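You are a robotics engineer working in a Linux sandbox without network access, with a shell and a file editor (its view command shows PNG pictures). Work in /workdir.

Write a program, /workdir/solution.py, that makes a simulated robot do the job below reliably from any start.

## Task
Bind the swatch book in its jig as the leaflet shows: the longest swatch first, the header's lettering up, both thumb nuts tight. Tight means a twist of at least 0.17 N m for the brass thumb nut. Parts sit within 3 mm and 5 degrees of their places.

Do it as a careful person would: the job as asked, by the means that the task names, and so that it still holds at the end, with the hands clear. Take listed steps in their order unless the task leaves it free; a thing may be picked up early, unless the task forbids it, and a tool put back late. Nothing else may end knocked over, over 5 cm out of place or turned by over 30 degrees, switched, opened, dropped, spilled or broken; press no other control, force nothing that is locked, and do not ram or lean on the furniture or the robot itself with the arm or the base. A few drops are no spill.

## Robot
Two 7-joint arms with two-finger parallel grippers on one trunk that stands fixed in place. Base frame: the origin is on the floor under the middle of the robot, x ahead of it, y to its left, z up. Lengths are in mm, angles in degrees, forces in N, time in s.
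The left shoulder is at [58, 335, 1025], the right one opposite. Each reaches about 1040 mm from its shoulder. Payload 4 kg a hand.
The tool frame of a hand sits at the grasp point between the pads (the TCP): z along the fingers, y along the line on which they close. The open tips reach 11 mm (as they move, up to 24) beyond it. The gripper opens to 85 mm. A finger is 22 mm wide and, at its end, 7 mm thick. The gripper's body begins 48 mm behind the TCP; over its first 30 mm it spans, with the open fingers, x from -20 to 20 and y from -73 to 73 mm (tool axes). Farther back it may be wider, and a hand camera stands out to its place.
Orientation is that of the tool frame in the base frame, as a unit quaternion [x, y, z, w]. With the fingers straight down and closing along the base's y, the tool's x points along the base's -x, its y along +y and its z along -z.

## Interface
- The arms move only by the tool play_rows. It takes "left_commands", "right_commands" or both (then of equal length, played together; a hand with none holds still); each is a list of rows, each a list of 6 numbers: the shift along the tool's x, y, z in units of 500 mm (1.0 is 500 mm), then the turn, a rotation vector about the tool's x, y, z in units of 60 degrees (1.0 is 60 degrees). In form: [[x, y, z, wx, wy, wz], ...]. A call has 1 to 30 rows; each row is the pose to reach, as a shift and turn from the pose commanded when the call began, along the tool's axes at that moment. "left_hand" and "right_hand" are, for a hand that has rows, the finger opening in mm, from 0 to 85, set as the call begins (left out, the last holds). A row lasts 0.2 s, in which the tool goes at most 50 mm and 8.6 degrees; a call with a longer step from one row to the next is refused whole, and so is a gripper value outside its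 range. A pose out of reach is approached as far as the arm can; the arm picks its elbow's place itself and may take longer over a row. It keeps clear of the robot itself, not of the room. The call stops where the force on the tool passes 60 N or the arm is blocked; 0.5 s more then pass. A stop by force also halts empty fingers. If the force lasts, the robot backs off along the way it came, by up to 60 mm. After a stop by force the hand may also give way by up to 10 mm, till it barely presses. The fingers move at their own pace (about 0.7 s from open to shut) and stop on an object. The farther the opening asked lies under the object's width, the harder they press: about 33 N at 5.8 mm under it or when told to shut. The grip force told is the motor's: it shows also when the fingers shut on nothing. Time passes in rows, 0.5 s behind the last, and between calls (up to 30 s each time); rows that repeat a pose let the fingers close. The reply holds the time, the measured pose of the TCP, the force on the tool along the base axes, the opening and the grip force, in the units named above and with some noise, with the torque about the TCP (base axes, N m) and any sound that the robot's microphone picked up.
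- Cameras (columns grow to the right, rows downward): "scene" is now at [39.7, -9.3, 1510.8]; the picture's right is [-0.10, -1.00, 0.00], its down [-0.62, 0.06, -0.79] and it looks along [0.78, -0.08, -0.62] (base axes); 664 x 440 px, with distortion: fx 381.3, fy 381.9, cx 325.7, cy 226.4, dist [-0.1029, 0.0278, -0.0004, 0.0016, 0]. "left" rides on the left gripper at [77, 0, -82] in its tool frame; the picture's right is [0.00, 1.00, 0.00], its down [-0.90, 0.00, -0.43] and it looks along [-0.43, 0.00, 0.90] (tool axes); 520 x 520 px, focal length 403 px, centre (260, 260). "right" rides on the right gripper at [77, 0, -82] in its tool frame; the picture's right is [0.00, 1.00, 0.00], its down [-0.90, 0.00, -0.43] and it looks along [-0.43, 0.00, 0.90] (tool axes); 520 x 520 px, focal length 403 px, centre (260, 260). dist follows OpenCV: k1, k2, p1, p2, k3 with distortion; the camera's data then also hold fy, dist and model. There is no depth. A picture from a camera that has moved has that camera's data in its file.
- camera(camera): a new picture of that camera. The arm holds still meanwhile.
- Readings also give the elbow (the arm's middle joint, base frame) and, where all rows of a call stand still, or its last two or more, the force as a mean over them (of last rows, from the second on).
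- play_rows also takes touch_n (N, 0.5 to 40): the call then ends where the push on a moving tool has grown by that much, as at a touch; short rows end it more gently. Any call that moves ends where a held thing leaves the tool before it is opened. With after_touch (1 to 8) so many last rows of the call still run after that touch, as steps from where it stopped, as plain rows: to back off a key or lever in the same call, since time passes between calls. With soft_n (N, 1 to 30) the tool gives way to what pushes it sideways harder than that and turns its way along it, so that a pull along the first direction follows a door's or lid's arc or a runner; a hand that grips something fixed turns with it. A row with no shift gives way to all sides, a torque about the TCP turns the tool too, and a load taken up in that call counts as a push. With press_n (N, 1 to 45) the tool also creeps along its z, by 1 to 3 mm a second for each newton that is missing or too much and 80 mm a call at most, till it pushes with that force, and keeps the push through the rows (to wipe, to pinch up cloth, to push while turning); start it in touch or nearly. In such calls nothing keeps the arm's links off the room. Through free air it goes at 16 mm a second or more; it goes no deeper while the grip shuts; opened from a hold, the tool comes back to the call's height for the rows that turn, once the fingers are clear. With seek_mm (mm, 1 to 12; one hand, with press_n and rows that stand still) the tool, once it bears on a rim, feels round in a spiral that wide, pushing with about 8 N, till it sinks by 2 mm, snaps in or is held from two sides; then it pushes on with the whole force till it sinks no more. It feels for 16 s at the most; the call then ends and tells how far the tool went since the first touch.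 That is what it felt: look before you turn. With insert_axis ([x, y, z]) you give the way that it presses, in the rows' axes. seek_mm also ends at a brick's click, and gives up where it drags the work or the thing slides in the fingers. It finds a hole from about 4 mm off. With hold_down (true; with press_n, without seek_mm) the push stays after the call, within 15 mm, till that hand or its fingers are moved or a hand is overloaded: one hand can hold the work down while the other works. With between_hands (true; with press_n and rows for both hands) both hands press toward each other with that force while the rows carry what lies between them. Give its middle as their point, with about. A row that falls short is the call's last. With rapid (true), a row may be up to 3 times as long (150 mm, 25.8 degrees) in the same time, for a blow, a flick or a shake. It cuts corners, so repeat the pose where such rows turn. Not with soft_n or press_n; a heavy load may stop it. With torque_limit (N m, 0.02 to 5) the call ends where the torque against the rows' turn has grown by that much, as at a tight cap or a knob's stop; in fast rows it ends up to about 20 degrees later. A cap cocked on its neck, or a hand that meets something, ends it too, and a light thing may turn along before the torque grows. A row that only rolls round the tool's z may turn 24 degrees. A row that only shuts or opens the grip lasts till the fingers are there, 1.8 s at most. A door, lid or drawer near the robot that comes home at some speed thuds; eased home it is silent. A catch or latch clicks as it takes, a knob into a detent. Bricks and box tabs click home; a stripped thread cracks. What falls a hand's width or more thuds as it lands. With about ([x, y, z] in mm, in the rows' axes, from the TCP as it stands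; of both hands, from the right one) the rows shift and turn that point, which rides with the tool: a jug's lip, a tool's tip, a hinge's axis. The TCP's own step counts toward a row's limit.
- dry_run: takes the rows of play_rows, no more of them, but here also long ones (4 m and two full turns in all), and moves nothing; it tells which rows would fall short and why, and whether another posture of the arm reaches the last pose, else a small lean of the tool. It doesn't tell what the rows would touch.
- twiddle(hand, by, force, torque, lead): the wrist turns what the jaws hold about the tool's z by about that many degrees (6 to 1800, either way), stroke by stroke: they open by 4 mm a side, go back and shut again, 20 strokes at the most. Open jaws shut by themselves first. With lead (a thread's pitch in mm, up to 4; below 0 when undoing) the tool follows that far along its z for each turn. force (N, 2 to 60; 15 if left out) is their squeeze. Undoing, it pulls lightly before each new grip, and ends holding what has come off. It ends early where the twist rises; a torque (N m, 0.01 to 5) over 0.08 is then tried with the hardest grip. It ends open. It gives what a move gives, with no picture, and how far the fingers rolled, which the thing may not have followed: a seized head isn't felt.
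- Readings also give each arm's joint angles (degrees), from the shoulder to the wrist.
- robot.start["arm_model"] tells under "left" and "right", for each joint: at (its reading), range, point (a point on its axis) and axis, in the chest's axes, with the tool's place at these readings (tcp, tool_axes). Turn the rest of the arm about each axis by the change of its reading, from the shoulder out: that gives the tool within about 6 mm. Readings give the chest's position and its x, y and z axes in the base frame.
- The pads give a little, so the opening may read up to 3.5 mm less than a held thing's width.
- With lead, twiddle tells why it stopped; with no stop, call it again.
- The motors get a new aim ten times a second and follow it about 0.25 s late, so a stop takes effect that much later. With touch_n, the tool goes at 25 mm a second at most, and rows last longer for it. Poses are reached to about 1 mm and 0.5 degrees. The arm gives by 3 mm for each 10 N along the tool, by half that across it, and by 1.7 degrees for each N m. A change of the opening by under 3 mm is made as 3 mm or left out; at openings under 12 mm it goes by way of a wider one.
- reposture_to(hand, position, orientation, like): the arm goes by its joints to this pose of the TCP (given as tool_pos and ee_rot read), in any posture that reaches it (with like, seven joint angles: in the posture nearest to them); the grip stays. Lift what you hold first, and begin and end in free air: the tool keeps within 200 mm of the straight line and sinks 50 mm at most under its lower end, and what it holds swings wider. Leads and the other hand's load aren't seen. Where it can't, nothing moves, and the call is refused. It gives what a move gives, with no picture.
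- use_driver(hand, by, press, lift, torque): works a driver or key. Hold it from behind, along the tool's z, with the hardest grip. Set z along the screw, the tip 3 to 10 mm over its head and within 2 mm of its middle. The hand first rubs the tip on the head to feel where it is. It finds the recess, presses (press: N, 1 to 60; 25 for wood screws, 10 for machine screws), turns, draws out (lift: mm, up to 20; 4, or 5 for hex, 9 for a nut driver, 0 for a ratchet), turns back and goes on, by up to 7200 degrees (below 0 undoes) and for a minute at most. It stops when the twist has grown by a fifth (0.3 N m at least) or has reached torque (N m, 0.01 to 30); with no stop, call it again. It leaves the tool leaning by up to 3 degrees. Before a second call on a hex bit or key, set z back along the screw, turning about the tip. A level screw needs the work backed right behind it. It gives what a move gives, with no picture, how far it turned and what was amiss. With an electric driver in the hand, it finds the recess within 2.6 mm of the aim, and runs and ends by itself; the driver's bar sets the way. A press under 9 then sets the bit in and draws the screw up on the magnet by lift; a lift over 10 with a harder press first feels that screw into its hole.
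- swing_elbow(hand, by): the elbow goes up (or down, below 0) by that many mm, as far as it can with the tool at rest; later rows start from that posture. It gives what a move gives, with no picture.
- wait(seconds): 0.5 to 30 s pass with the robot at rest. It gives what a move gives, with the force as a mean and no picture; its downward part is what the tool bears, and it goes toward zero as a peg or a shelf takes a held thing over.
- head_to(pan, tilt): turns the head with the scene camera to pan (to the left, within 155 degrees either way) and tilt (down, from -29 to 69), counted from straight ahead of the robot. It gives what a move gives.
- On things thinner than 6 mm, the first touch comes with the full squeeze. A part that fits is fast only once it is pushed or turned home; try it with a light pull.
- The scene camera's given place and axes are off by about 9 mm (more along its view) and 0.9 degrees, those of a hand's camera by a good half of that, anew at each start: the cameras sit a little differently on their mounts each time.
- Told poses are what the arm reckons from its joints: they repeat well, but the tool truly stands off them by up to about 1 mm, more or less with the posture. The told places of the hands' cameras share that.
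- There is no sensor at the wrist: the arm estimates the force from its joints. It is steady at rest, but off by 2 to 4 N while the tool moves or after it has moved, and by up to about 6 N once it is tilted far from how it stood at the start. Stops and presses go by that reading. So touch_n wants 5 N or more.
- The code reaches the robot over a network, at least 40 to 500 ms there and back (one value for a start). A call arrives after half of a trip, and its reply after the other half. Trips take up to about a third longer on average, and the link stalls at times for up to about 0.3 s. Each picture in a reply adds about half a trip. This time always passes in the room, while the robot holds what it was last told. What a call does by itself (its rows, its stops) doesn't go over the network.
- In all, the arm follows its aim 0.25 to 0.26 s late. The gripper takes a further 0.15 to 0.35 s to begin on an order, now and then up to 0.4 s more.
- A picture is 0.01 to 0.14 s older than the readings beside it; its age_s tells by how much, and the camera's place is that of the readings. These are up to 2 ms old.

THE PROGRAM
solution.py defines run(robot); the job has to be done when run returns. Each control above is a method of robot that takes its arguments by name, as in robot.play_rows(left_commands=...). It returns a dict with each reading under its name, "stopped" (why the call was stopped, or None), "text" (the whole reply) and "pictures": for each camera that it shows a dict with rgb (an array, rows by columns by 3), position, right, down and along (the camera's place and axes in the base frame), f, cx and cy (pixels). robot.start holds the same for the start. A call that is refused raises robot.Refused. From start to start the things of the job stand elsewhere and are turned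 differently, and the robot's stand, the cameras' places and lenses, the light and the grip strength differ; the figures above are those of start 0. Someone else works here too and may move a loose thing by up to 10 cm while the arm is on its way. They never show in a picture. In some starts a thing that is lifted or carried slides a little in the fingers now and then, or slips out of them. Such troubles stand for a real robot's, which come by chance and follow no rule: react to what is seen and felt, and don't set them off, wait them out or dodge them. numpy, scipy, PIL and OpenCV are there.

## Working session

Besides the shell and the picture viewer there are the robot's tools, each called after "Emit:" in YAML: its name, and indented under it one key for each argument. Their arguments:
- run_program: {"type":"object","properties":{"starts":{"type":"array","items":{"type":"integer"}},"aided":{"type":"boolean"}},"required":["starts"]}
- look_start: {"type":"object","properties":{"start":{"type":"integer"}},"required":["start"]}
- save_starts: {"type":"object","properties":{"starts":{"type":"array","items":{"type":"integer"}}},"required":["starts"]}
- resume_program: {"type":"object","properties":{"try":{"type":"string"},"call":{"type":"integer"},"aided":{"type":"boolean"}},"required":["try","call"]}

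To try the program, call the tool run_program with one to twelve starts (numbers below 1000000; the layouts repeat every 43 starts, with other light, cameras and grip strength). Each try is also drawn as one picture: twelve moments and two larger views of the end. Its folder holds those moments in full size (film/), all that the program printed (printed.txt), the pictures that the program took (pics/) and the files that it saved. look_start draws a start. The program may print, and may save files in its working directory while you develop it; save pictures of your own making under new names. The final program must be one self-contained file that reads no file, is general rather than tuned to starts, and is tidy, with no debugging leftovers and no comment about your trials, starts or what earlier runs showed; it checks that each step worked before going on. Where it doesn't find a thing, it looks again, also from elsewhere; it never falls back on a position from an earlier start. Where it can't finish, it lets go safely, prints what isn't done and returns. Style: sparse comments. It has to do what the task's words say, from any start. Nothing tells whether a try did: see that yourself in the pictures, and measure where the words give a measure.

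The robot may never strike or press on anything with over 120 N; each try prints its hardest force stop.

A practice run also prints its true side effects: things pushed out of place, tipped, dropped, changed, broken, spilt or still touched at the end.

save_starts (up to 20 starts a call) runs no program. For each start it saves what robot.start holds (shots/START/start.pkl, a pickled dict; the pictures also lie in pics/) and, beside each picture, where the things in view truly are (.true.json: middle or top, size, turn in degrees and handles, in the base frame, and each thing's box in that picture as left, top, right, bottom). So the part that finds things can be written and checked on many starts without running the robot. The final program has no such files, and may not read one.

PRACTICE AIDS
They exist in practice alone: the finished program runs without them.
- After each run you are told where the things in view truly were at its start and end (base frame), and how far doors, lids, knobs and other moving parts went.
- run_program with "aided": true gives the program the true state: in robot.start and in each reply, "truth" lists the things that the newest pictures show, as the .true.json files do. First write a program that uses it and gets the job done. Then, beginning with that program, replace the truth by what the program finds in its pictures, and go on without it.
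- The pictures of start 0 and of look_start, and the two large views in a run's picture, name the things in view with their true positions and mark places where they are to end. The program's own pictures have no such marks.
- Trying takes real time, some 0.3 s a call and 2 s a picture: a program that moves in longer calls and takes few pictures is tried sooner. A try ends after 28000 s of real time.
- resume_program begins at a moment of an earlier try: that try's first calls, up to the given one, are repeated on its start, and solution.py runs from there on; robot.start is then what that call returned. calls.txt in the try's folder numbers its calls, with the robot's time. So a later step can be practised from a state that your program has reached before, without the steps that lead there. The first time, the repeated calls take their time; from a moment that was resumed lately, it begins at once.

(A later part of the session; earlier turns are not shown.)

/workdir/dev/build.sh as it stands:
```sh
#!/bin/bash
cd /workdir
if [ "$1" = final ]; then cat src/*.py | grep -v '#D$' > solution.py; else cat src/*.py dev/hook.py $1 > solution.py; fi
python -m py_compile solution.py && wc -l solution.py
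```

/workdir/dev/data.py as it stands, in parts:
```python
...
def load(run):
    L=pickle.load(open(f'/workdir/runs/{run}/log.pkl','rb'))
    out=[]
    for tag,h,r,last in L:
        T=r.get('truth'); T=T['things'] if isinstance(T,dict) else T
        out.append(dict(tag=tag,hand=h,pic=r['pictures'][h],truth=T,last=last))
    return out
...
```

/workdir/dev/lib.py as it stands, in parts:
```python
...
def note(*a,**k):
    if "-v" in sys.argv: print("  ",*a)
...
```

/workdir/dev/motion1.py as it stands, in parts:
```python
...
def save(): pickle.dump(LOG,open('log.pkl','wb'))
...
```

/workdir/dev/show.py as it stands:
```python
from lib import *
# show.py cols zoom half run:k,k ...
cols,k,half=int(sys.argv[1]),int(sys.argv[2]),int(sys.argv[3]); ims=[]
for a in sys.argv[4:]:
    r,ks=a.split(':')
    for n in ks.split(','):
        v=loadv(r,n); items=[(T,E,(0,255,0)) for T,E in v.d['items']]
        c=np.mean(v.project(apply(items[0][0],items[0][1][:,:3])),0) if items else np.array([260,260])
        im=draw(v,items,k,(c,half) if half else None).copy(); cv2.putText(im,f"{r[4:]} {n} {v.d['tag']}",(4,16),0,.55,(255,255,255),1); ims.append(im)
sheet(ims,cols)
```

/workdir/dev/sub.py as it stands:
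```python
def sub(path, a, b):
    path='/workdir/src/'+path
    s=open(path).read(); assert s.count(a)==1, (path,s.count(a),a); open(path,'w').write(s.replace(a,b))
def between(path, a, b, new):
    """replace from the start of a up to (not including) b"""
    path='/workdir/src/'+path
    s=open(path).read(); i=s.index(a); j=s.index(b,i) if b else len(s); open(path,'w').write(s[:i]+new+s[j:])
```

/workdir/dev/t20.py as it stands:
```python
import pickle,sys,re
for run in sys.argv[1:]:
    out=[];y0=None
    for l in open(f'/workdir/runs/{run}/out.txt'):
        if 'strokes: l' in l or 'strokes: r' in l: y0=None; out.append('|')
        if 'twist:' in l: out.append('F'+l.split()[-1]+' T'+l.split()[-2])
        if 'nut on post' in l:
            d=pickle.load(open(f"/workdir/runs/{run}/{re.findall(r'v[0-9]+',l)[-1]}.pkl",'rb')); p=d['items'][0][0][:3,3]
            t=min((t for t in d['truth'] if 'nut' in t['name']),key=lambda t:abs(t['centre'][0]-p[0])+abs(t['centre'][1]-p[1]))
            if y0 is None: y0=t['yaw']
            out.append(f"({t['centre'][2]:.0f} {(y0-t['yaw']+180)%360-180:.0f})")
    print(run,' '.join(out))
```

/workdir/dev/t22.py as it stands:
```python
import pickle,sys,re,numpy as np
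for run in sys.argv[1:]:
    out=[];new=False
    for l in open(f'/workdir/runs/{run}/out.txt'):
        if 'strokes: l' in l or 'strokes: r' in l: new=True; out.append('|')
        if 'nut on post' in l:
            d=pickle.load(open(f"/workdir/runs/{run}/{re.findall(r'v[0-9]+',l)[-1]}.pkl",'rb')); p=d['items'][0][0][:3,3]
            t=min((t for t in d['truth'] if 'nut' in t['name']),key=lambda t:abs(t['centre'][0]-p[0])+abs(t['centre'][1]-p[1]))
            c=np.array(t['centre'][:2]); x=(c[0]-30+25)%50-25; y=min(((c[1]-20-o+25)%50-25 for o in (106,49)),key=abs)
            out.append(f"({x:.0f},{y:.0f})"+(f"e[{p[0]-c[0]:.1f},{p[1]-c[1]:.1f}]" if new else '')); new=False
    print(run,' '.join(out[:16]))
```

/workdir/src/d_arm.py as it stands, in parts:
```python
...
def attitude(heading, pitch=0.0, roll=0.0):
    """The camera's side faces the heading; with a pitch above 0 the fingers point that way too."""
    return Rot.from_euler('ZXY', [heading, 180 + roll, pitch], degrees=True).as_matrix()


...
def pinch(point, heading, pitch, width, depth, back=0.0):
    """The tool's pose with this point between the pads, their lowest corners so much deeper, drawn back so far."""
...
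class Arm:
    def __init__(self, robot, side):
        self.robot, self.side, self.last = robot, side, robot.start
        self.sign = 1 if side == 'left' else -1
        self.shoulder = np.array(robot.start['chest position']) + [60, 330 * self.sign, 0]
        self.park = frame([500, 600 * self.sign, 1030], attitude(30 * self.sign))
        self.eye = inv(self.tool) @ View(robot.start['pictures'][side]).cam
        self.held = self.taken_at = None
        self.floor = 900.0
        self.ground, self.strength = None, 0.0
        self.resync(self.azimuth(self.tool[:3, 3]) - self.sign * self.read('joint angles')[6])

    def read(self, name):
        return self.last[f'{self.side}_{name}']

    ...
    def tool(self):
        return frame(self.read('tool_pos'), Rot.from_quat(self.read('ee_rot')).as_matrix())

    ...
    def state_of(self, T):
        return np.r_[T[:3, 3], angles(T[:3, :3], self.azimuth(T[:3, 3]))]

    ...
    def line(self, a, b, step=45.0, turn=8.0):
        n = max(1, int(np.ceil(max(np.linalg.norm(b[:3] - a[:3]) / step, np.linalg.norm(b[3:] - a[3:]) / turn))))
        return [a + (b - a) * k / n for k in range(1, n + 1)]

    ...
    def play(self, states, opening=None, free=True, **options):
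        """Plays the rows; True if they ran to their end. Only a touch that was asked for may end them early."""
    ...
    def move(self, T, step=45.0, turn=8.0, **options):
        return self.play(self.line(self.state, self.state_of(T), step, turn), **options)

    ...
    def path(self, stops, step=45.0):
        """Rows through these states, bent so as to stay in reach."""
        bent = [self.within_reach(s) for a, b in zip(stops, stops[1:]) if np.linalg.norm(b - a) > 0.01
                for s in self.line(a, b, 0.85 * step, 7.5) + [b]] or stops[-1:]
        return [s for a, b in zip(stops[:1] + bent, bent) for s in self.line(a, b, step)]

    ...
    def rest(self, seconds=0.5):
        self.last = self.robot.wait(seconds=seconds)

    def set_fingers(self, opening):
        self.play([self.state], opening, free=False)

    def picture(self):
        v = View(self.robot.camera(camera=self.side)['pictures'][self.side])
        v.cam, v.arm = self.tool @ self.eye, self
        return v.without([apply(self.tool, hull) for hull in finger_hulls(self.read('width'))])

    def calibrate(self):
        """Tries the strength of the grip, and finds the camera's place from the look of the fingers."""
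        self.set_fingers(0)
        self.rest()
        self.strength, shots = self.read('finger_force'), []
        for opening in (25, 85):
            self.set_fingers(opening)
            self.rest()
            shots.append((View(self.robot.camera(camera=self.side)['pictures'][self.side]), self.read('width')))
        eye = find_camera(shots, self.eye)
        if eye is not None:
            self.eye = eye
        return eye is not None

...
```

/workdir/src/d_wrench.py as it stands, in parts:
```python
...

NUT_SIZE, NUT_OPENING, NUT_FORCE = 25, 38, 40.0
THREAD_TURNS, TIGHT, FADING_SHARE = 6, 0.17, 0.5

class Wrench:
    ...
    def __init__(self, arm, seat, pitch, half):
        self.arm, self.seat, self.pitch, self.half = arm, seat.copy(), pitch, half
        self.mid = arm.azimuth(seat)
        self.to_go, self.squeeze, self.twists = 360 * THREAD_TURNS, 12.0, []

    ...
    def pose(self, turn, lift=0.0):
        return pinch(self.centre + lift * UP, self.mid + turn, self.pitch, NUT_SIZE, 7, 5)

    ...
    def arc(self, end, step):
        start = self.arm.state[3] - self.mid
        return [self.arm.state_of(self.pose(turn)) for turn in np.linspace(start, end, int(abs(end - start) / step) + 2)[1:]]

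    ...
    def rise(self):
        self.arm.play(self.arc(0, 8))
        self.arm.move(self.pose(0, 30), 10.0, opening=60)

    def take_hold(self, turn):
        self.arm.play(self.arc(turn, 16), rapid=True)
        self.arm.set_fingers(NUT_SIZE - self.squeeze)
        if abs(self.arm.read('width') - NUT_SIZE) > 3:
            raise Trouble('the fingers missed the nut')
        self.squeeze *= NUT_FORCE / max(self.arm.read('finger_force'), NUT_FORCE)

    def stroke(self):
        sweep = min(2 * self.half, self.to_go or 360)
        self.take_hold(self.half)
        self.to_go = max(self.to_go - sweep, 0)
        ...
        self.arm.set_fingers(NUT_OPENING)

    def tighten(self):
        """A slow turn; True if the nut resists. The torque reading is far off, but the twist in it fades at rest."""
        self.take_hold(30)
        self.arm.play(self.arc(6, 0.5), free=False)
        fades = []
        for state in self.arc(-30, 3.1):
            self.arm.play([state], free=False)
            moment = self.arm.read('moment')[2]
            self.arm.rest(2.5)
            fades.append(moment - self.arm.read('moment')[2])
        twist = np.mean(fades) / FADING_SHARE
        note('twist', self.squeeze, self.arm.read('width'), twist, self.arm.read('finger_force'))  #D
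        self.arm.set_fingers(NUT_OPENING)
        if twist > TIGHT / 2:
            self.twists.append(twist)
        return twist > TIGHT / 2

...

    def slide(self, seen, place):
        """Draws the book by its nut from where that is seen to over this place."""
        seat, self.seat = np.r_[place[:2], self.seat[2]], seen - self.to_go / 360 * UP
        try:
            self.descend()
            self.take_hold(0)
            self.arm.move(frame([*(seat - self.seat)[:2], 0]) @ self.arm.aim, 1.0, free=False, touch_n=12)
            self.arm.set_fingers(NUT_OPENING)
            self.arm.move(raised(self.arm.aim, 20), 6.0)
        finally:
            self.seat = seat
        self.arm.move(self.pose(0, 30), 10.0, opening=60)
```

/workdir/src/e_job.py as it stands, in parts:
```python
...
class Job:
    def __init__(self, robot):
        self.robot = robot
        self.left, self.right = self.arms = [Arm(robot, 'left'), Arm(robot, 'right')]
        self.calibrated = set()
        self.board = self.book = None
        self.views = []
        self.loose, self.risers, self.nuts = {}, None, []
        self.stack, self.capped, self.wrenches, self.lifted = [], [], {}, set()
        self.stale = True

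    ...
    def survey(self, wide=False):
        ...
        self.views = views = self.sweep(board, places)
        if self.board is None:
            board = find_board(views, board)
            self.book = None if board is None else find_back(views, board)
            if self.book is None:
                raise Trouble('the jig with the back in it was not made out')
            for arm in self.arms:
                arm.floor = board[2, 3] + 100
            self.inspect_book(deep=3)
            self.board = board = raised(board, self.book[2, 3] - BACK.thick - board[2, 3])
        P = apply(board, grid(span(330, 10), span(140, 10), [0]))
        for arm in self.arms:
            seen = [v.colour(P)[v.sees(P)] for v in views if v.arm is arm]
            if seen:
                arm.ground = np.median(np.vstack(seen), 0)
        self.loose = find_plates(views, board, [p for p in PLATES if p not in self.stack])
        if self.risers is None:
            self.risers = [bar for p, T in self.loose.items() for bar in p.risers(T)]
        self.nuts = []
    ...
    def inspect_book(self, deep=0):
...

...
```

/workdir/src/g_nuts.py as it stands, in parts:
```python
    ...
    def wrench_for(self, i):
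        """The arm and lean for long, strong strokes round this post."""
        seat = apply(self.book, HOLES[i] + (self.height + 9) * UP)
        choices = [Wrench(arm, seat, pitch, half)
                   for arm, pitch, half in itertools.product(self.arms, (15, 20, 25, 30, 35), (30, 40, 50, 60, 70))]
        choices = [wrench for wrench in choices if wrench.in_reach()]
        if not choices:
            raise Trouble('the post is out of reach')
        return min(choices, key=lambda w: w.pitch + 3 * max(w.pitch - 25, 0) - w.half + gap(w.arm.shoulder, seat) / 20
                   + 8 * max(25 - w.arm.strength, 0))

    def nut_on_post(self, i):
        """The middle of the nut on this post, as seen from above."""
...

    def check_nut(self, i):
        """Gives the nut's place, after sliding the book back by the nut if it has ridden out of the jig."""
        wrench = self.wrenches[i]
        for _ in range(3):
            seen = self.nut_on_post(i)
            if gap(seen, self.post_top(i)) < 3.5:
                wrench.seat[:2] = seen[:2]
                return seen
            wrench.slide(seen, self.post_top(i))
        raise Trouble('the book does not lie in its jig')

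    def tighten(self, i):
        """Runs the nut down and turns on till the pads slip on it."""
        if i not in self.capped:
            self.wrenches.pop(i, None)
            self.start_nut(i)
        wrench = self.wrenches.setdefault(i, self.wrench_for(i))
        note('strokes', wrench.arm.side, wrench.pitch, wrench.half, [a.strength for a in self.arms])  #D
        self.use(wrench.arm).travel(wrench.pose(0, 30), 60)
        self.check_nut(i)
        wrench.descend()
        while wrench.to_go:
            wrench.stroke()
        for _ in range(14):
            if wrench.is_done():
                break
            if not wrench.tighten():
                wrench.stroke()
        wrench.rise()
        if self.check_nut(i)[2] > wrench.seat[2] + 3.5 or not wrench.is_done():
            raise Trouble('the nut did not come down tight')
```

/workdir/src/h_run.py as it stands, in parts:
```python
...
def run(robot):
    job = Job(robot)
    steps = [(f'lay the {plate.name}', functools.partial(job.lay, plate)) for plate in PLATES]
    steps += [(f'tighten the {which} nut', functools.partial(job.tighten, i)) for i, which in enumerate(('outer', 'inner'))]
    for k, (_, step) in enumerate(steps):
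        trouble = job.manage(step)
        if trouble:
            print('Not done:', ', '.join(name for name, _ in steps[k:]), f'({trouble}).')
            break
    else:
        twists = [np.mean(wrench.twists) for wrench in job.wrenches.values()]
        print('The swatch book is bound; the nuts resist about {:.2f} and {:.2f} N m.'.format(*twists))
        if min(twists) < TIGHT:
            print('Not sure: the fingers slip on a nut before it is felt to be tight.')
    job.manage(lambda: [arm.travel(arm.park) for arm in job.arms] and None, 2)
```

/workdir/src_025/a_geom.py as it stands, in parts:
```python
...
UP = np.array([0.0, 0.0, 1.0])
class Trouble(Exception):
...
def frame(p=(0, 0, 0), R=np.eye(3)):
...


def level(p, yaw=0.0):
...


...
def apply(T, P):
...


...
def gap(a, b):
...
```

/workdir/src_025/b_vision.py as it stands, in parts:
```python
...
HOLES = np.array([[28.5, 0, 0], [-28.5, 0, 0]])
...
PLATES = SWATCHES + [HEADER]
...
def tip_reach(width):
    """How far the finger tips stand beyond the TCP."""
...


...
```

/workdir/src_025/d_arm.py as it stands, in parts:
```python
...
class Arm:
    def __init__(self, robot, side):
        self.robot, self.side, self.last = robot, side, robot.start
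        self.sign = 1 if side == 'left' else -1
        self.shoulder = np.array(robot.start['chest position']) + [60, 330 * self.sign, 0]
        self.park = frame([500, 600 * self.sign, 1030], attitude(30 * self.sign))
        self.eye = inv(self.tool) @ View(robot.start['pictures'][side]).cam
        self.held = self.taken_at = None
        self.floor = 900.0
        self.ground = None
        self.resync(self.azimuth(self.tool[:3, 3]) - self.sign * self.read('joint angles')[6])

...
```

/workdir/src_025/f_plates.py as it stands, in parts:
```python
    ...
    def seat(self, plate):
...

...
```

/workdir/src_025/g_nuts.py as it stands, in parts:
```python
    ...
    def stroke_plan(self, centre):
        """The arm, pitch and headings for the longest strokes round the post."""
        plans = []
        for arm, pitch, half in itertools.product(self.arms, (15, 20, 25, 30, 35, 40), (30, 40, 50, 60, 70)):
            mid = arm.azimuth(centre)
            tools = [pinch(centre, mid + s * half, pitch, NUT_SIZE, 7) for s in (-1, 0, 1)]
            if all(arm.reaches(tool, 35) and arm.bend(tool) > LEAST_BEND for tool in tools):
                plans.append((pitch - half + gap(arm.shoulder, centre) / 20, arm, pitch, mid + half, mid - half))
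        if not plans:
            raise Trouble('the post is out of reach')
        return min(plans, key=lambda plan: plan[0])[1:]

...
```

Emit:
run_program:
  starts: [2,8,0,45]
  aided: true

```text
start 2: the program ran to its end; ended at 1027 s after 585 calls; force stops 0; side effects: none; picture: runs/033_start2/film.png
truly, at the start (base frame, mm): blue linen swatch middle [650.0, 145.0, 763.0], turned -180.0 degrees; cream linen swatch middle [650.0, -315.0, 763.0], turned -180.0 degrees; red linen swatch middle [650.0, 55.0, 763.0], turned -180.0 degrees; yellow linen swatch middle [650.0, -405.0, 763.0], turned -180.0 degrees; walnut header middle [570.0, -80.0, 764.0], turned -90.0 degrees; brass thumb nut middle [550.0, -153.0, 759.0], turned 86.0 degrees; brass thumb nut middle [536.0, 20.0, 759.0], turned -35.0 degrees; binding jig middle [650.0, -130.0, 750.0], turned -90.0 degrees; swatch book back middle [680.0, -130.0, 778.0], turned -90.0 degrees
truly, at the end (base frame, mm): blue linen swatch middle [680.0, -121.0, 763.0], turned -91.0 degrees; cream linen swatch middle [680.0, -104.0, 769.0], turned -91.0 degrees; red linen swatch middle [680.0, -86.0, 775.0], turned -91.0 degrees; yellow linen swatch middle [680.0, -69.0, 781.0], turned -90.0 degrees; walnut header middle [681.0, -54.0, 788.0], turned -90.0 degrees; brass thumb nut middle [681.0, -83.0, 800.0], turned 105.0 degrees; brass thumb nut middle [681.0, -26.0, 800.0], turned -61.0 degrees; seat foam middle [830.0, 550.0, 772.0]; bare seat pad middle [830.0, 550.0, 747.0], turned -94.0 degrees
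The swatch book is bound; the nuts resist about 0.26 and 0.27 N m.

start 8: the program ran to its end; ended at 1580 s after 853 calls; force stops 0; side effects: none; picture: runs/033_start8/film.png
truly, at the start (base frame, mm): blue linen swatch middle [750.0, 295.0, 763.0], turned 180.0 degrees; cream linen swatch middle [750.0, -165.0, 763.0], turned 180.0 degrees; red linen swatch middle [750.0, 205.0, 763.0], turned 180.0 degrees; yellow linen swatch middle [750.0, -255.0, 763.0], turned 180.0 degrees; walnut header middle [670.0, 70.0, 764.0], turned -90.0 degrees; brass thumb nut middle [782.0, -314.0, 759.0], turned 3.0 degrees; brass thumb nut middle [659.0, -38.0, 759.0], turned 38.0 degrees
truly, at the end (base frame, mm): blue linen swatch middle [779.0, 27.0, 763.0], turned -91.0 degrees; cream linen swatch middle [780.0, 45.0, 769.0], turned -91.0 degrees; red linen swatch middle [780.0, 62.0, 775.0], turned -91.0 degrees; yellow linen swatch middle [781.0, 80.0, 781.0], turned -91.0 degrees; walnut header middle [780.0, 95.0, 788.0], turned -91.0 degrees; brass thumb nut middle [780.0, 66.0, 800.0], turned -34.0 degrees; brass thumb nut middle [781.0, 123.0, 800.0], turned 35.0 degrees
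The swatch book is bound; the nuts resist about 0.20 and 0.18 N m.

start 0: the program ran to its end; ended at 1291 s after 677 calls; force stops 0; side effects: none; picture: runs/033_start0/film.png
truly, at the start (base frame, mm): blue linen swatch middle [750.0, 245.0, 763.0], turned -180.0 degrees; cream linen swatch middle [750.0, -215.0, 763.0], turned -180.0 degrees; red linen swatch middle [750.0, 155.0, 763.0], turned -180.0 degrees; yellow linen swatch middle [750.0, -305.0, 763.0], turned -180.0 degrees; walnut header middle [670.0, 20.0, 764.0], turned -90.0 degrees; brass thumb nut middle [649.0, -123.0, 759.0], turned -144.0 degrees; brass thumb nut middle [604.0, -182.0, 759.0], turned 3.0 degrees
truly, at the end (base frame, mm): blue linen swatch middle [780.0, -23.0, 763.0], turned -90.0 degrees; cream linen swatch middle [780.0, -6.0, 769.0], turned -90.0 degrees; red linen swatch middle [780.0, 12.0, 775.0], turned -90.0 degrees; yellow linen swatch middle [780.0, 29.0, 781.0], turned -91.0 degrees; walnut header middle [780.0, 44.0, 788.0], turned -91.0 degrees; brass thumb nut middle [780.0, 73.0, 800.0], turned -124.0 degrees; brass thumb nut middle [780.0, 16.0, 800.0], turned -33.0 degrees
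The swatch book is bound; the nuts resist about 0.25 and 0.22 N m.

start 45: the program ran to its end; ended at 1431 s after 735 calls; force stops 0; side effects: none; picture: runs/033_start45/film.png
truly, at the start (base frame, mm): blue linen swatch middle [650.0, 145.0, 763.0], turned -180.0 degrees; cream linen swatch middle [650.0, -315.0, 763.0], turned -180.0 degrees; red linen swatch middle [650.0, 55.0, 763.0], turned -180.0 degrees; yellow linen swatch middle [650.0, -405.0, 763.0], turned -180.0 degrees; walnut header middle [570.0, -80.0, 764.0], turned -90.0 degrees; brass thumb nut middle [550.0, -153.0, 759.0], turned 86.0 degrees; brass thumb nut middle [536.0, 20.0, 759.0], turned -35.0 degrees; binding jig middle [650.0, -130.0, 750.0], turned -90.0 degrees; swatch book back middle [680.0, -130.0, 778.0], turned -90.0 degrees
truly, at the end (base frame, mm): blue linen swatch middle [679.0, -124.0, 763.0], turned -91.0 degrees; cream linen swatch middle [680.0, -105.0, 769.0], turned -91.0 degrees; red linen swatch middle [680.0, -88.0, 775.0], turned -91.0 degrees; yellow linen swatch middle [680.0, -70.0, 781.0], turned -91.0 degrees; walnut header middle [680.0, -55.0, 788.0], turned -91.0 degrees; brass thumb nut middle [680.0, -84.0, 800.0], turned 112.0 degrees; brass thumb nut middle [681.0, -27.0, 800.0], turned -56.0 degrees; seat foam middle [830.0, 550.0, 772.0]; bare seat pad middle [830.0, 550.0, 747.0], turned -94.0 degrees
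The swatch book is bound; the nuts resist about 0.13 and 0.15 N m.
Not sure: the fingers slip on a nut before it is felt to be tight.
```

```bash
cd /workdir && R="033_start2 033_start8 033_start0 033_start45"; python dev/t20.py $R; python dev/t22.py $R; for r in $R; do grep "TROUBLE\|stop:\|SOUND\|Error\|strokes: [lr]" runs/$r/out.txt | cut -c1-110; done
```

```text
033_start2 | (806 0) F39.20 T0.25 F37.80 T0.26 (800 20) | (806 0) F39.00 T0.36 F38.90 T0.18 (800 28)
033_start8 | (806 0) F34.60 T0.25 F35.60 T0.21 F37.60 T0.18 F34.70 T0.15 (800 24) | (806 0) F34.30 T0.19 F33.60 T0.20 F32.30 T0.19 F32.90 T0.14 (800 27)
033_start0 | (806 0) F32.90 T0.29 F32.70 T0.21 (800 20) | (806 0) F32.60 T0.26 F33.00 T0.20 F31.90 T0.22 F33.30 T0.18 (800 32)
033_start45 | (806 0) F22.50 T0.16 F22.80 T0.12 F22.80 T0.12 F22.90 T0.07 F22.50 T0.13 (800 17) | (806 0) F22.70 T0.14 F22.80 T0.14 F22.90 T0.14 F22.30 T0.19 (800 21)
033_start2 | (-1,-1)e[-0.8,-0.4] (1,-2) | (1,-1)e[-1.6,-0.7] (1,-2)
033_start8 | (-1,-1)e[-0.5,0.6] (0,-3) | (0,-2)e[-0.4,-0.1] (0,-3)
033_start0 | (0,-1)e[-1.3,-1.6] (1,-3) | (-1,-2)e[-1.0,-1.3] (0,-3)
033_start45 | (-1,-1)e[-0.7,0.2] (0,-3) | (-1,-3)e[-0.9,-0.2] (0,-3)
268 t355 strokes: right 15 70 [33.1, 34.8]
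446 t714 strokes: right 15 70 [33.1, 34.8]
102 t161 stop: right ['stopped in row 3 (right hand): the held thing left the tool; the commanded pose is now 
102 t161 TROUBLE: it slipped out of the fingers
292 t430 stop: left ['stopped in row 11 (left hand): the held thing left the tool; the commanded pose is now t
292 t430 TROUBLE: it slipped out of the fingers
411 t630 strokes: left 20 70 [47.1, 47.0]
648 t1120 strokes: left 20 60 [47.1, 47.0]
273 t418 strokes: left 20 60 [26.8, 26.2]
460 t815 strokes: left 25 50 [26.8, 26.2]
257 t373 strokes: left 15 70 [18.7, 18.1]
538 t976 strokes: right 15 70 [18.7, 18.1]
```

```bash
cd /workdir && ls runs/028_start8/film | tail -4; python - <<'EOF'
from PIL import Image
import numpy as np
ims=[]
for r in ('028_start8','033_start8','025_start8'):
    im=Image.open(f'runs/{r}/film.png').convert('RGB'); a=np.array(im).astype(int)
    m=(a[...,0]>200)&(a[...,2]>200)&(a[...,1]<90); m[:600]=False; m[:,640:]=False
    ys,xs=np.nonzero(m); print(r,xs.min(),xs.max(),ys.min(),ys.max(),xs.mean().round(1),ys.mean().round(1))
    ims.append(im.crop((215,835,335,895)).resize((720,360),Image.LANCZOS))
s=Image.new('RGB',(720,720)); [s.paste(i,(0,360*k)) for k,i in enumerate(ims[:2])]; s.save('/tmp/m.png')
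EOF
```

```text
08_1236s.png
09_1523s.png
10_2081s.png
11_2303s.png
028_start8 237 304 846 872 257.3 864.4
033_start8 241 308 846 871 268.1 862.4
025_start8 240 307 846 871 263.5 861.5
```

View /tmp/m.png

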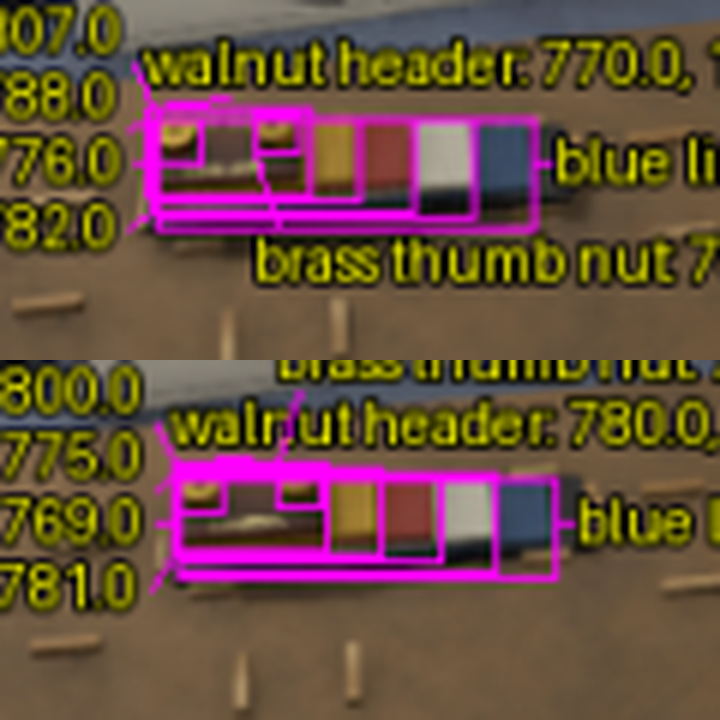

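```bash
cd /workdir && python - <<'EOF'
import re,glob,pickle,numpy as np
for f in sorted(glob.glob('runs/0[123][35689]_start*/out.txt')):
    L=open(f).read().split('\n'); s=[l for l in L if ' survey:' in l]
    if not s or not any('nut on post' in l for l in L): continue
    v=[np.array(x.split(),float) for x in re.findall(r'\[([^\[\],]+)\]',s[0])[:2]]; b=v[1]
    x=(b[0]-30+25)%50-25; y=(b[1]-20-77.5+25)%50-25
    es=[]
    for l in L:
        if 'nut on post' in l:
            d=pickle.load(open(f[:-7]+re.findall(r'v[0-9]+',l)[-1]+'.pkl','rb')); p=d['items'][0][0][:3,3]
            t=min((t for t in d['truth'] if 'nut' in t['name']),key=lambda t:abs(t['centre'][0]-p[0])+abs(t['centre'][1]-p[1])); es.append(p[:2]-t['centre'][:2])
    print(f[5:-8],f'book err {x:.1f} {y:.1f} z {b[2]-760:.1f} yaw {b[5]-90:.1f}','nut err',np.median(es,0).round(1))
EOF
python - <<'EOF'
import json
d=json.load(open('/workdir/shots/2/pics/000_scene.true.json')) if __import__('os').path.exists('/workdir/shots/2/pics/000_scene.true.json') else None
print([ (t['name'],t.get('centre'),t.get('size')) for t in (d if isinstance(d,list) else d['things']) if 'back' in t['name'] or 'jig' in t['name']] if d else __import__('os').listdir('/workdir/shots/2'))
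EOF
```

```text
013_start1 book err -0.1 -0.8 z -1.0 yaw -0.5 nut err [-0.7  0.4]
013_start18 book err 0.2 -1.0 z -0.8 yaw -0.1 nut err [-0.4  0.7]
013_start3 book err -0.1 -0.9 z -1.2 yaw 0.1 nut err [-0.6  0.4]
016_start18 book err -0.2 -1.1 z -0.4 yaw 0.2 nut err [-0.2  0.6]
016_start3 book err -0.0 -1.3 z -1.2 yaw -0.4 nut err [-0.8  0.5]
016_start45 book err -0.4 -1.4 z -0.7 yaw 0.3 nut err [-0.8 -0.4]
025_start0 book err -0.9 -2.4 z 0.2 yaw -0.0 nut err [-1.4 -1.1]
025_start12 book err -0.4 -0.8 z -0.6 yaw 0.1 nut err [-1.   0.3]
025_start45 book err -0.6 -1.2 z -1.0 yaw 0.1 nut err [-1.3 -0.7]
025_start8 book err -0.1 -1.0 z -0.7 yaw 0.2 nut err [-0.6  0.4]
028_start12 book err -1.0 -1.2 z -1.3 yaw -0.7 nut err [-0.8  0.2]
028_start2 book err -0.9 -1.3 z -0.9 yaw -0.0 nut err [-1.1 -0.4]
028_start45 book err -0.5 -1.2 z -0.2 yaw 0.2 nut err [-1.1 -0.9]
028_start8 book err -0.1 -1.1 z -0.0 yaw -0.1 nut err [-0.6  0.2]
033_start0 book err -1.0 -2.4 z -0.8 yaw 0.1 nut err [-1.5 -1.2]
033_start2 book err -1.0 -1.1 z -0.5 yaw 0.1 nut err [-1.1 -0.4]
033_start45 book err -0.5 -1.1 z 0.3 yaw 0.3 nut err [-0.8 -0. ]
033_start8 book err -0.3 -1.0 z -0.5 yaw -0.1 nut err [-0.4  0.3]
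[('binding jig', [650.0, -130.0, 750.0], [680.0, 300.0, 20.0]), ('swatch book back', [680.0, -130.0, 778.0], [256.0, 62.0, 52.0])]
```

```bash
cd /workdir/dev && python - <<'EOF'
from sub import *
sub('g_nuts.py','''        return min(choices, key=lambda w: w.pitch + 3 * max(w.pitch - 25, 0) - w.half + gap(w.arm.shoulder, seat) / 20
                   + 8 * max(25 - w.arm.strength, 0))''','''        return min(choices, key=lambda w: w.pitch + 3 * max(w.pitch - 25, 0) - w.half + gap(w.arm.shoulder, seat) / 20)''')
sub('g_nuts.py','long, strong strokes','the longest strokes')
sub('g_nuts.py',", [a.strength for a in self.arms])  #D",")  #D")
sub('d_arm.py',"        self.ground, self.strength = None, 0.0\n","        self.ground = None\n")
sub('d_arm.py','''        """Tries the strength of the grip, and finds the camera's place from the look of the fingers."""
        self.set_fingers(0)
        self.rest()
        self.strength, shots = self.read('finger_force'), []
''','''        """Finds the camera's place on the hand from the look of the fingers."""
        shots = []
''')
between('g_nuts.py','    def check_nut(','    def tighten(self, i)','''    def check_nut(self, i, slack):
        """Gives the nut's place. If that is off by more than the slack, the book is first slid back by the nut."""
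        wrench, home = self.wrenches[i], apply(self.origin, HOLES[i])
        for limit in (slack, 4, 4):
            seen = self.nut_on_post(i)
            if gap(seen, home) < limit:
                wrench.seat[:2] = seen[:2]
                return seen
            note('slide', (home - seen)[:2])  #D
            wrench.slide(seen, home)
        raise Trouble('the book does not lie in its jig')

''')
sub('g_nuts.py',"        self.check_nut(i)\n","        self.check_nut(i, 5)\n")
sub('g_nuts.py',"self.check_nut(i)[2]","self.check_nut(i, 1)[2]")
sub('e_job.py',"        self.board = self.book = None\n","        self.board = self.book = self.origin = None\n")
sub('e_job.py',"            self.inspect_book(deep=3)\n","            self.inspect_book(deep=3)\n            self.origin = self.book\n")
EOF
cd .. && cat > dev/x_twist.py <<'EOF'
def _run(robot):
    st=dict(robot.start); st['pictures']={s:robot.camera(camera=s)['pictures'][s] for s in ('left','right')}; robot.start=st
    side=min(('left','right'),key=lambda s:st[s+'_tool_pos'][2])
    arm=Arm(robot,side); mid=arm.state.copy(); c=apply(arm.tool,[0,0,17]); c[2]=802
    def at(h): return arm.state_of(pinch(c,mid[3]+h,15,25,7,5))
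    def yaw():
        robot.camera(camera=side); return min([(gap(t['centre'],c),t['yaw'],t['centre']) for t in robot.truth if 'brass' in t['name']])[1:]
    def fades(S):
        o=[]
        for s in S:
            arm.play([s],free=False); m=arm.read('moment')[2]; arm.rest(2.5); o.append(m-arm.read('moment')[2])
        return f'{np.mean(o):.3f}+-{np.std(o)/len(S)**.5:.3f}'
    arm.set_fingers(38); arm.play(arm.line(arm.state,at(55),6)); arm.set_fingers(13)
    arm.play([at(h) for h in np.arange(50,0,-5)],free=False); arm.play([at(h) for h in np.arange(0,-30,-1)],free=False); note('seated',yaw())
    arm.set_fingers(38)
    def top(h,d,w=18,p=15):
        R=attitude(mid[3]+h,p); return arm.state_of(frame(c+(5-d)*UP-R@[-11,0,tip_reach(w)],R))
    for w,d in ((18,6),(18,10),(18,12)):
        arm.play(arm.line(arm.state,arm.state+[0,0,25,0,0,0],6)); arm.play(arm.line(arm.state,top(30,-8,w)),w); arm.rest(); f0=np.array(arm.read('contact_force'))
        arm.play(arm.line(arm.state,top(30,d,w),2),free=False); note('pressed',w,d,arm.read('contact_force')-f0,arm.read('width'),yaw())
        o=[]
        for k in range(3):
            arm.play([top(30-10*k-j,d,w) for j in range(1,11)],free=False); o.append(yaw()[0])
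        note('turned',o,fades([top(-3*j,d,w) for j in range(1,11)]),arm.read('contact_force')-f0,arm.read('width'),yaw())
        note('pic',v=arm.picture(),draw=[])
    arm.play(arm.line(arm.state,arm.state+[0,0,40,0,0,0],6)); note('end',yaw())
EOF
dev/build.sh dev/x_twist.py
```

```text
1662 solution.py
```

Emit:
resume_program:
  try: "016_start45"
  call: 455
  aided: true

```text
start 45: the program ran to its end; ended at 994 s after 110 calls; force stops 0; side effects: none; picture: runs/034_start45/film.png
truly, at the start (base frame, mm): blue linen swatch middle [650.0, 145.0, 763.0], turned -180.0 degrees; cream linen swatch middle [650.0, -315.0, 763.0], turned -180.0 degrees; red linen swatch middle [650.0, 55.0, 763.0], turned -180.0 degrees; yellow linen swatch middle [650.0, -405.0, 763.0], turned -180.0 degrees; walnut header middle [570.0, -80.0, 764.0], turned -90.0 degrees; brass thumb nut middle [550.0, -153.0, 759.0], turned 86.0 degrees; brass thumb nut middle [536.0, 20.0, 759.0], turned -35.0 degrees; binding jig middle [650.0, -130.0, 750.0], turned -90.0 degrees; swatch book back middle [680.0, -130.0, 778.0], turned -90.0 degrees
truly, at the end (base frame, mm): blue linen swatch middle [679.0, -121.0, 763.0], turned -90.0 degrees; cream linen swatch middle [679.0, -103.0, 769.0], turned -90.0 degrees; red linen swatch middle [679.0, -85.0, 775.0], turned -91.0 degrees; yellow linen swatch middle [679.0, -68.0, 781.0], turned -90.0 degrees; walnut header middle [679.0, -53.0, 788.0], turned -90.0 degrees; brass thumb nut middle [679.0, -82.0, 800.0], turned 104.0 degrees; brass thumb nut middle [680.0, -25.0, 800.0], turned -29.0 degrees; swatch book back middle [679.0, -130.0, 778.0], turned -90.0 degrees; binding jig middle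 [650.0, -130.0, 750.0], turned -90.0 degrees; swatch book leaflet middle [964.0, -138.0, 873.0], turned -90.0 degrees; loose thread middle [517.0, 574.0, 741.0]; loose thread middle [515.0, 678.0, 741.0]; tape measure middle [913.0, 156.0, 773.0], turned -72.0 degrees; yellow air stapler magazine slide middle [314.0, 768.0, 762.0], slid to -0.0 (shut 0.0, open 110.0); blue-striped screwdriver middle [602.0, 876.0, 755.0], turned 25.0 degrees; yellow air stapler middle [333.0, 831.0, 762.0], turned -82.0 degrees
truly, parts that move: yellow air stapler magazine slide slides from 0 (shut) to 110 (open) mm: -0 at the start, -0 to -0 on the way, -0 at the end
```

```bash
cd /workdir && cat runs/034*/out.txt | cut -c1-200
```

```text
8 t816 seated: (117.0, [680.0, -83.0, 800.0])
14 t826 pressed: 18 6 [-1.2 -1.5  7.3] 17.60 (117.0, [680.0, -83.0, 800.0])
41 t875 turned: [117.0, 117.0, 116.0] -0.002+-0.005 [-1.1 -1.3  5.5] 18.00 (116.0, [680.0, -83.0, 800.0])
42 t875 pic:  [v1]
47 t884 pressed: 18 10 [-0.6 -1.1 13.2] 18.00 (116.0, [680.0, -83.0, 800.0])
74 t933 turned: [115.0, 113.0, 113.0] 0.012+-0.009 [-1.5  0.9 14.3] 18.00 (109.0, [679.0, -82.0, 800.0])
75 t933 pic:  [v2]
80 t942 pressed: 18 12 [-3.   0.4 13.7] 18.00 (109.0, [679.0, -82.0, 800.0])
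107 t991 turned: [109.0, 108.0, 108.0] 0.014+-0.006 [ 0.5  3.3 12.6] 18.00 (104.0, [679.0, -82.0, 800.0])
108 t991 pic:  [v3]
110 t994 end: (104.0, [679.0, -82.0, 800.0])
```

```bash
cd /workdir && python - <<'EOF'
s=open('dev/x_twist.py').read()
i=s.index('    for w,d in')
s=s[:i]+'''    for w,d,p in ((16,20,15),(16,26,15),(16,22,25)):
        arm.play(arm.line(arm.state,arm.state+[0,0,35,0,0,0],6)); arm.play(arm.line(arm.state,top(30,-8,w,p)),w); arm.rest(); f0=np.array(arm.read('contact_force'))
        arm.play(arm.line(arm.state,top(30,d,w,p),2),free=False); note('pressed',w,d,arm.read('contact_force')-f0,arm.tool[:3,3]-top(30,0,w,p)[:3],arm.read('width'),yaw())
        o=[];m=[]
        for k in range(6):
            arm.play([top(30-10*k-2*j,d,w,p) for j in range(1,6)],free=False); m.append(arm.read('moment')[2]); o.append(yaw()[0])
        note('turned',o,m,arm.read('contact_force')-f0,arm.tool[:3,3]-top(-30,0,w,p)[:3],arm.read('width'),yaw())
        note('pic',v=arm.picture(),draw=[])
    arm.play(arm.line(arm.state,arm.state+[0,0,60,0,0,0],6)); note('end',yaw())
'''
open('dev/x_twist.py','w').write(s)
EOF
dev/build.sh dev/x_twist.py
```

```text
1662 solution.py
```

Emit:
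resume_program:
  try: "016_start45"
  call: 455
  aided: true

```text
start 45: the program ran to its end; ended at 839 s after 23 calls; force stops 0; side effects: sb nut is still touched; picture: runs/035_start45/film.png
truly, at the start (base frame, mm): blue linen swatch middle [650.0, 145.0, 763.0], turned -180.0 degrees; cream linen swatch middle [650.0, -315.0, 763.0], turned -180.0 degrees; red linen swatch middle [650.0, 55.0, 763.0], turned -180.0 degrees; yellow linen swatch middle [650.0, -405.0, 763.0], turned -180.0 degrees; walnut header middle [570.0, -80.0, 764.0], turned -90.0 degrees; brass thumb nut middle [550.0, -153.0, 759.0], turned 86.0 degrees; brass thumb nut middle [536.0, 20.0, 759.0], turned -35.0 degrees; binding jig middle [650.0, -130.0, 750.0], turned -90.0 degrees; swatch book back middle [680.0, -130.0, 778.0], turned -90.0 degrees
truly, at the end (base frame, mm): blue linen swatch middle [680.0, -122.0, 763.0], turned -91.0 degrees; cream linen swatch middle [680.0, -104.0, 769.0], turned -90.0 degrees; red linen swatch middle [680.0, -86.0, 775.0], turned -91.0 degrees; yellow linen swatch middle [680.0, -69.0, 781.0], turned -91.0 degrees; walnut header middle [680.0, -54.0, 788.0], turned -91.0 degrees; brass thumb nut middle [681.0, -83.0, 800.0], turned 111.0 degrees; brass thumb nut middle [681.0, -26.0, 800.0], turned -29.0 degrees; swatch book back middle [680.0, -131.0, 778.0], turned -91.0 degrees; binding jig middle [650.0, -130.0, 750.0], turned -90.0 degrees; swatch book leaflet middle [964.0, -138.0, 873.0], turned -90.0 degrees; loose thread middle [517.0, 574.0, 741.0]; loose thread middle [515.0, 678.0, 741.0]; tape measure middle [913.0, 156.0, 773.0], turned -72.0 degrees; yellow air stapler magazine slide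 middle [314.0, 768.0, 762.0], slid to -0.0 (shut 0.0, open 110.0); blue-striped screwdriver middle [602.0, 876.0, 755.0], turned 25.0 degrees; yellow air stapler middle [333.0, 831.0, 762.0], turned -82.0 degrees
truly, parts that move: yellow air stapler magazine slide slides from 0 (shut) to 110 (open) mm: -0 at the start, -0 to -0 on the way, -0 at the end
e 1659, in _run
    arm.play([top(30-10*k-2*j,d,w,p) for j in range(1,6)],free=False); m.append(arm.read('moment')[2]); o.append(yaw()[0])
    ~~~~~~~~^^^^^^^^^^^^^^^^^^^^^^^^^^^^^^^^^^^^^^^^^^^^^^^^^^^^^^^^^
  File "solution.py", line 692, in play
    raise Trouble(stopped)
<run_path>.Trouble: stopped in row 5 (right hand): the held thing left the tool; the commanded pose is now the measured one
```

```bash
cd /workdir && cat runs/035*/out.txt | cut -c1-220; cd dev; python show.py 3 1 0 035_start45:1,2,3
```

```text
8 t816 seated: (117.0, [680.0, -83.0, 800.0])
14 t828 pressed: 16 20 [-6.8 -4.8 26.3] [ 0.22 -0.31 -1.06] 16.40 (117.0, [681.0, -83.0, 800.0])
23 t839 stop: right ['stopped in row 5 (right hand): the held thing left the tool; the commanded pose is now the measured one']
Traceback (most recent call last):
  File "solution.py", line 1634, in run
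    try: _run(_N['robot'])
         ~~~~^^^^^^^^^^^^^
  File "solution.py", line 1659, in _run
    arm.play([top(30-10*k-2*j,d,w,p) for j in range(1,6)],free=False); m.append(arm.read('moment')[2]); o.append(yaw()[0])
    ~~~~~~~~^^^^^^^^^^^^^^^^^^^^^^^^^^^^^^^^^^^^^^^^^^^^^^^^^^^^^^^^^
  File "solution.py", line 692, in play
    raise Trouble(stopped)
<run_path>.Trouble: stopped in row 5 (right hand): the held thing left the tool; the commanded pose is now the measured oneTraceback (most recent call last):
  File "/workdir/dev/show.py", line 7, in <module>
    v=loadv(r,n); items=[(T,E,(0,255,0)) for T,E in v.d['items']]
  File "/workdir/dev/lib.py", line 38, in loadv
    d=pickle.load(open(f'/workdir/runs/{run}/v{k}.pkl','rb')); c=d['cam']
                  ~~~~^^^^^^^^^^^^^^^^^^^^^^^^^^^^^^^^^^^^^^
FileNotFoundError: [Errno 2] No such file or directory: '/workdir/runs/035_start45/v1.pkl'
```

View /tmp/m.png

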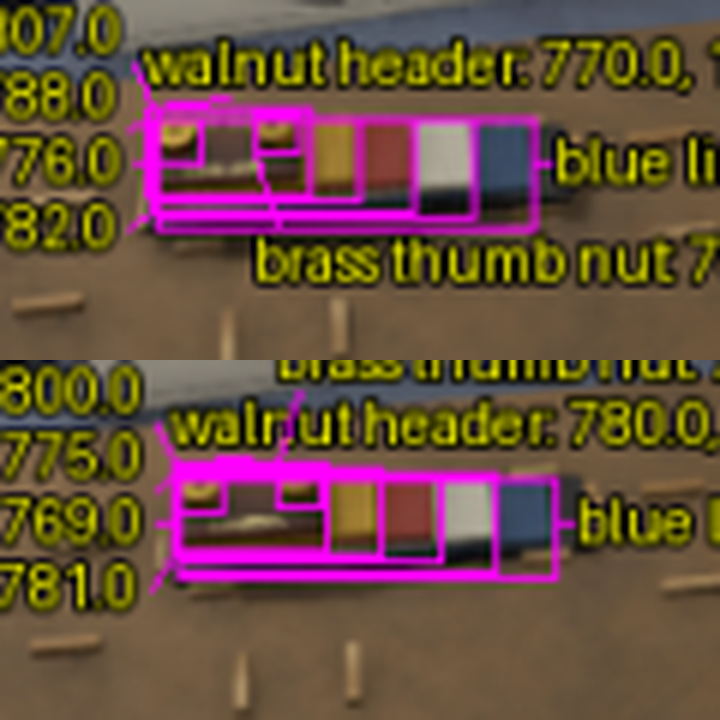

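```bash
cd /workdir && python - <<'EOF'
s=open('dev/x_twist.py').read()
i=s.index('    def top(')
s=s[:i]+'''    def regrip(h):
        arm.set_fingers(38); arm.play([at(x) for x in np.linspace(arm.state[3]-mid[3],h,10)],rapid=True); arm.set_fingers(13)
    for step in (0.5,1,2,4,1,0.5,2):
        o=[yaw()[0]]; n=int(round(60/step)); dev=0
        for k in range(int(round(240/n))):
            regrip(30); arm.play([at(30-step*j) for j in range(1,n+1)],free=False); o.append(yaw()[0])
        note('speed',step*5,o[0]-o[-1],o,arm.read('finger_force'),yaw()[1])
    arm.set_fingers(38); arm.play(arm.line(arm.state,arm.state+[0,0,40,0,0,0],6))
'''
open('dev/x_twist.py','w').write(s)
EOF
dev/build.sh dev/x_twist.py
```

```text
1659 solution.py
```

Emit:
resume_program:
  try: "016_start45"
  call: 455
  aided: true

```text
start 45: the program ran to its end; ended at 1454 s after 265 calls; force stops 0; side effects: none; picture: runs/036_start45/film.png
truly, at the start (base frame, mm): blue linen swatch middle [650.0, 145.0, 763.0], turned -180.0 degrees; cream linen swatch middle [650.0, -315.0, 763.0], turned -180.0 degrees; red linen swatch middle [650.0, 55.0, 763.0], turned -180.0 degrees; yellow linen swatch middle [650.0, -405.0, 763.0], turned -180.0 degrees; walnut header middle [570.0, -80.0, 764.0], turned -90.0 degrees; brass thumb nut middle [550.0, -153.0, 759.0], turned 86.0 degrees; brass thumb nut middle [536.0, 20.0, 759.0], turned -35.0 degrees; binding jig middle [650.0, -130.0, 750.0], turned -90.0 degrees; swatch book back middle [680.0, -130.0, 778.0], turned -90.0 degrees
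truly, at the end (base frame, mm): blue linen swatch middle [680.0, -122.0, 763.0], turned -91.0 degrees; cream linen swatch middle [680.0, -105.0, 769.0], turned -90.0 degrees; red linen swatch middle [680.0, -87.0, 775.0], turned -91.0 degrees; yellow linen swatch middle [680.0, -70.0, 781.0], turned -91.0 degrees; walnut header middle [680.0, -55.0, 788.0], turned -91.0 degrees; brass thumb nut middle [680.0, -83.0, 800.0], turned 84.0 degrees; brass thumb nut middle [681.0, -26.0, 800.0], turned -29.0 degrees; swatch book back middle [680.0, -131.0, 778.0], turned -91.0 degrees; binding jig middle [650.0, -130.0, 750.0], turned -90.0 degrees; swatch book leaflet middle [964.0, -138.0, 873.0], turned -90.0 degrees; loose thread middle [517.0, 574.0, 741.0]; loose thread middle [515.0, 678.0, 741.0]; tape measure middle [913.0, 156.0, 773.0], turned -72.0 degrees; yellow air stapler magazine slide middle [314.0, 768.0, 762.0], slid to -0.0 (shut 0.0, open 110.0); blue-striped screwdriver middle [602.0, 876.0, 755.0], turned 25.0 degrees; yellow air stapler middle [333.0, 831.0, 762.0], turned -82.0 degrees
truly, parts that move: yellow air stapler magazine slide slides from 0 (shut) to 110 (open) mm: -0 at the start, -0 to -0 on the way, -0 at the end
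```

```bash
cd /workdir && cat runs/036*/out.txt | cut -c1-220
```

```text
8 t816 seated: (117.0, [679.0, -83.0, 800.0])
27 t883 speed: 2.50 9.00 [117.0, 112.0, 108.0] 22.80 [680.0, -83.0, 800.0]
53 t959 speed: 5 7.00 [108.0, 106.0, 105.0, 103.0, 101.0] 22.50 [680.0, -83.0, 800.0]
95 t1058 speed: 10 5.00 [101.0, 101.0, 100.0, 99.0, 99.0, 98.0, 98.0, 97.0, 96.0] 23.00 [681.0, -83.0, 800.0]
177 t1207 speed: 20 4.00 [96.0, 96.0, 96.0, 96.0, 95.0, 95.0, 95.0, 95.0, 94.0, 94.0, 94.0, 94.0, 93.0, 93.0, 93.0, 93.0, 92.0] 22.30 [680.0, -83.0, 800.0]
203 t1284 speed: 5 3.00 [92.0, 92.0, 91.0, 90.0, 89.0] 22.90 [680.0, -83.0, 800.0]
221 t1351 speed: 2.50 2.00 [89.0, 88.0, 87.0] 23.40 [680.0, -83.0, 800.0]
263 t1450 speed: 10 3.00 [87.0, 86.0, 86.0, 86.0, 85.0, 85.0, 85.0, 84.0, 84.0] 22.90 [680.0, -83.0, 800.0]
```

```bash
cd /workdir/dev && python - <<'EOF'
from sub import *
between('d_wrench.py','    def tighten(self):','    def slide(','''    def resists(self):
        """Feels the twist in small steps. The torque reading is far off, but the twist in it fades at rest."""
        self.take_hold(30)
        self.arm.play(self.arc(15, 2), free=False)
        fades = []
        for state in self.arc(-30, 3.1):
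            self.arm.play([state], free=False)
            moment = self.arm.read('moment')[2]
            self.arm.rest(2.5)
            fades.append(moment - self.arm.read('moment')[2])
        twist = np.mean(fades) / FADING_SHARE
        note('twist', self.squeeze, self.arm.read('width'), twist, self.arm.read('finger_force'))  #D
        self.arm.set_fingers(NUT_OPENING)
        if twist > TIGHT / 2:
            self.twists.append(twist)
        return twist > TIGHT / 2

    def turn_home(self):
        while self.to_go:
            self.stroke()
        for _ in range(14):
            if self.resists():
                return
            self.stroke()
        raise Trouble('the nut turns freely')

    def tighten(self):
        """The nut creeps tighter while the pads slip slowly on it; a weak grip needs longer."""
        while self.effort < NUT_EFFORT:
            self.take_hold(30)
            self.effort += max(self.arm.read('finger_force'), 10)
            self.arm.play(self.arc(-30, 0.51), free=False)
            self.arm.set_fingers(NUT_OPENING)

''')
sub('d_wrench.py',"NUT_SIZE, NUT_OPENING, NUT_FORCE = 25, 38, 40.0\nTHREAD_TURNS, TIGHT, FADING_SHARE = 6, 0.17, 0.5","NUT_SIZE, NUT_OPENING, NUT_FORCE, NUT_EFFORT = 25, 38, 40.0, 95.0\nTHREAD_TURNS, TIGHT, FADING_SHARE = 6, 0.17, 0.43")
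sub('d_wrench.py',"self.to_go, self.squeeze, self.twists = 360 * THREAD_TURNS, 12.0, []","self.to_go, self.squeeze, self.effort, self.twists = 360 * THREAD_TURNS, 12.0, 0.0, []")
between('g_nuts.py','        while wrench.to_go:',None,'''        wrench.turn_home()
        wrench.tighten()
        wrench.turn_home()
        wrench.rise()
        if self.check_nut(i, 1)[2] > wrench.seat[2] + 3.5:
            raise Trouble('the nut has not come down on the header')

''')
sub('h_run.py',"""        print('The swatch book is bound; the nuts resist about {:.2f} and {:.2f} N m.'.format(*twists))
        if min(twists) < TIGHT:
            print('Not sure: the fingers slip on a nut before it is felt to be tight.')""","""        print('The swatch book is bound; the nuts hold against about {:.2f} and {:.2f} N m.'.format(*twists))
        if min(twists) < TIGHT:
            print(f'The fingers slip too soon to confirm {TIGHT} N m by feel.')""")
EOF
cd .. && cat > dev/x_slide.py <<'EOF'
def _run(robot):
    st=dict(robot.start); st['pictures']={s:robot.camera(camera=s)['pictures'][s] for s in ('left','right')}; robot.start=st
    job=Job(robot); arm=job.left; arm.floor=852; arm.calibrate()
    arm.ground=pickle.load(open('/workdir/runs/028_start8/v66.pkl','rb'))['ground']
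    job.stack=list(PLATES); job.book=job.origin=level([779.7,96.5,759.6],90); job.capped=[0,1]
    w=job.wrenches[1]=job.wrench_for(1); w.to_go=0; w.twists=[.2]
    arm.move(w.pose(0,30),opening=60)
    job.check_nut(1,1); job.check_nut(1,1)
EOF
dev/build.sh dev/x_slide.py; sed -n 1125,1128p runs/028_start8/calls.txt
```

```text
1653 solution.py
1125 2105.7 s swing_elbow
1126 2106.8 s wait
1127 2106.9 s camera
1128 2108.1 s wait
```

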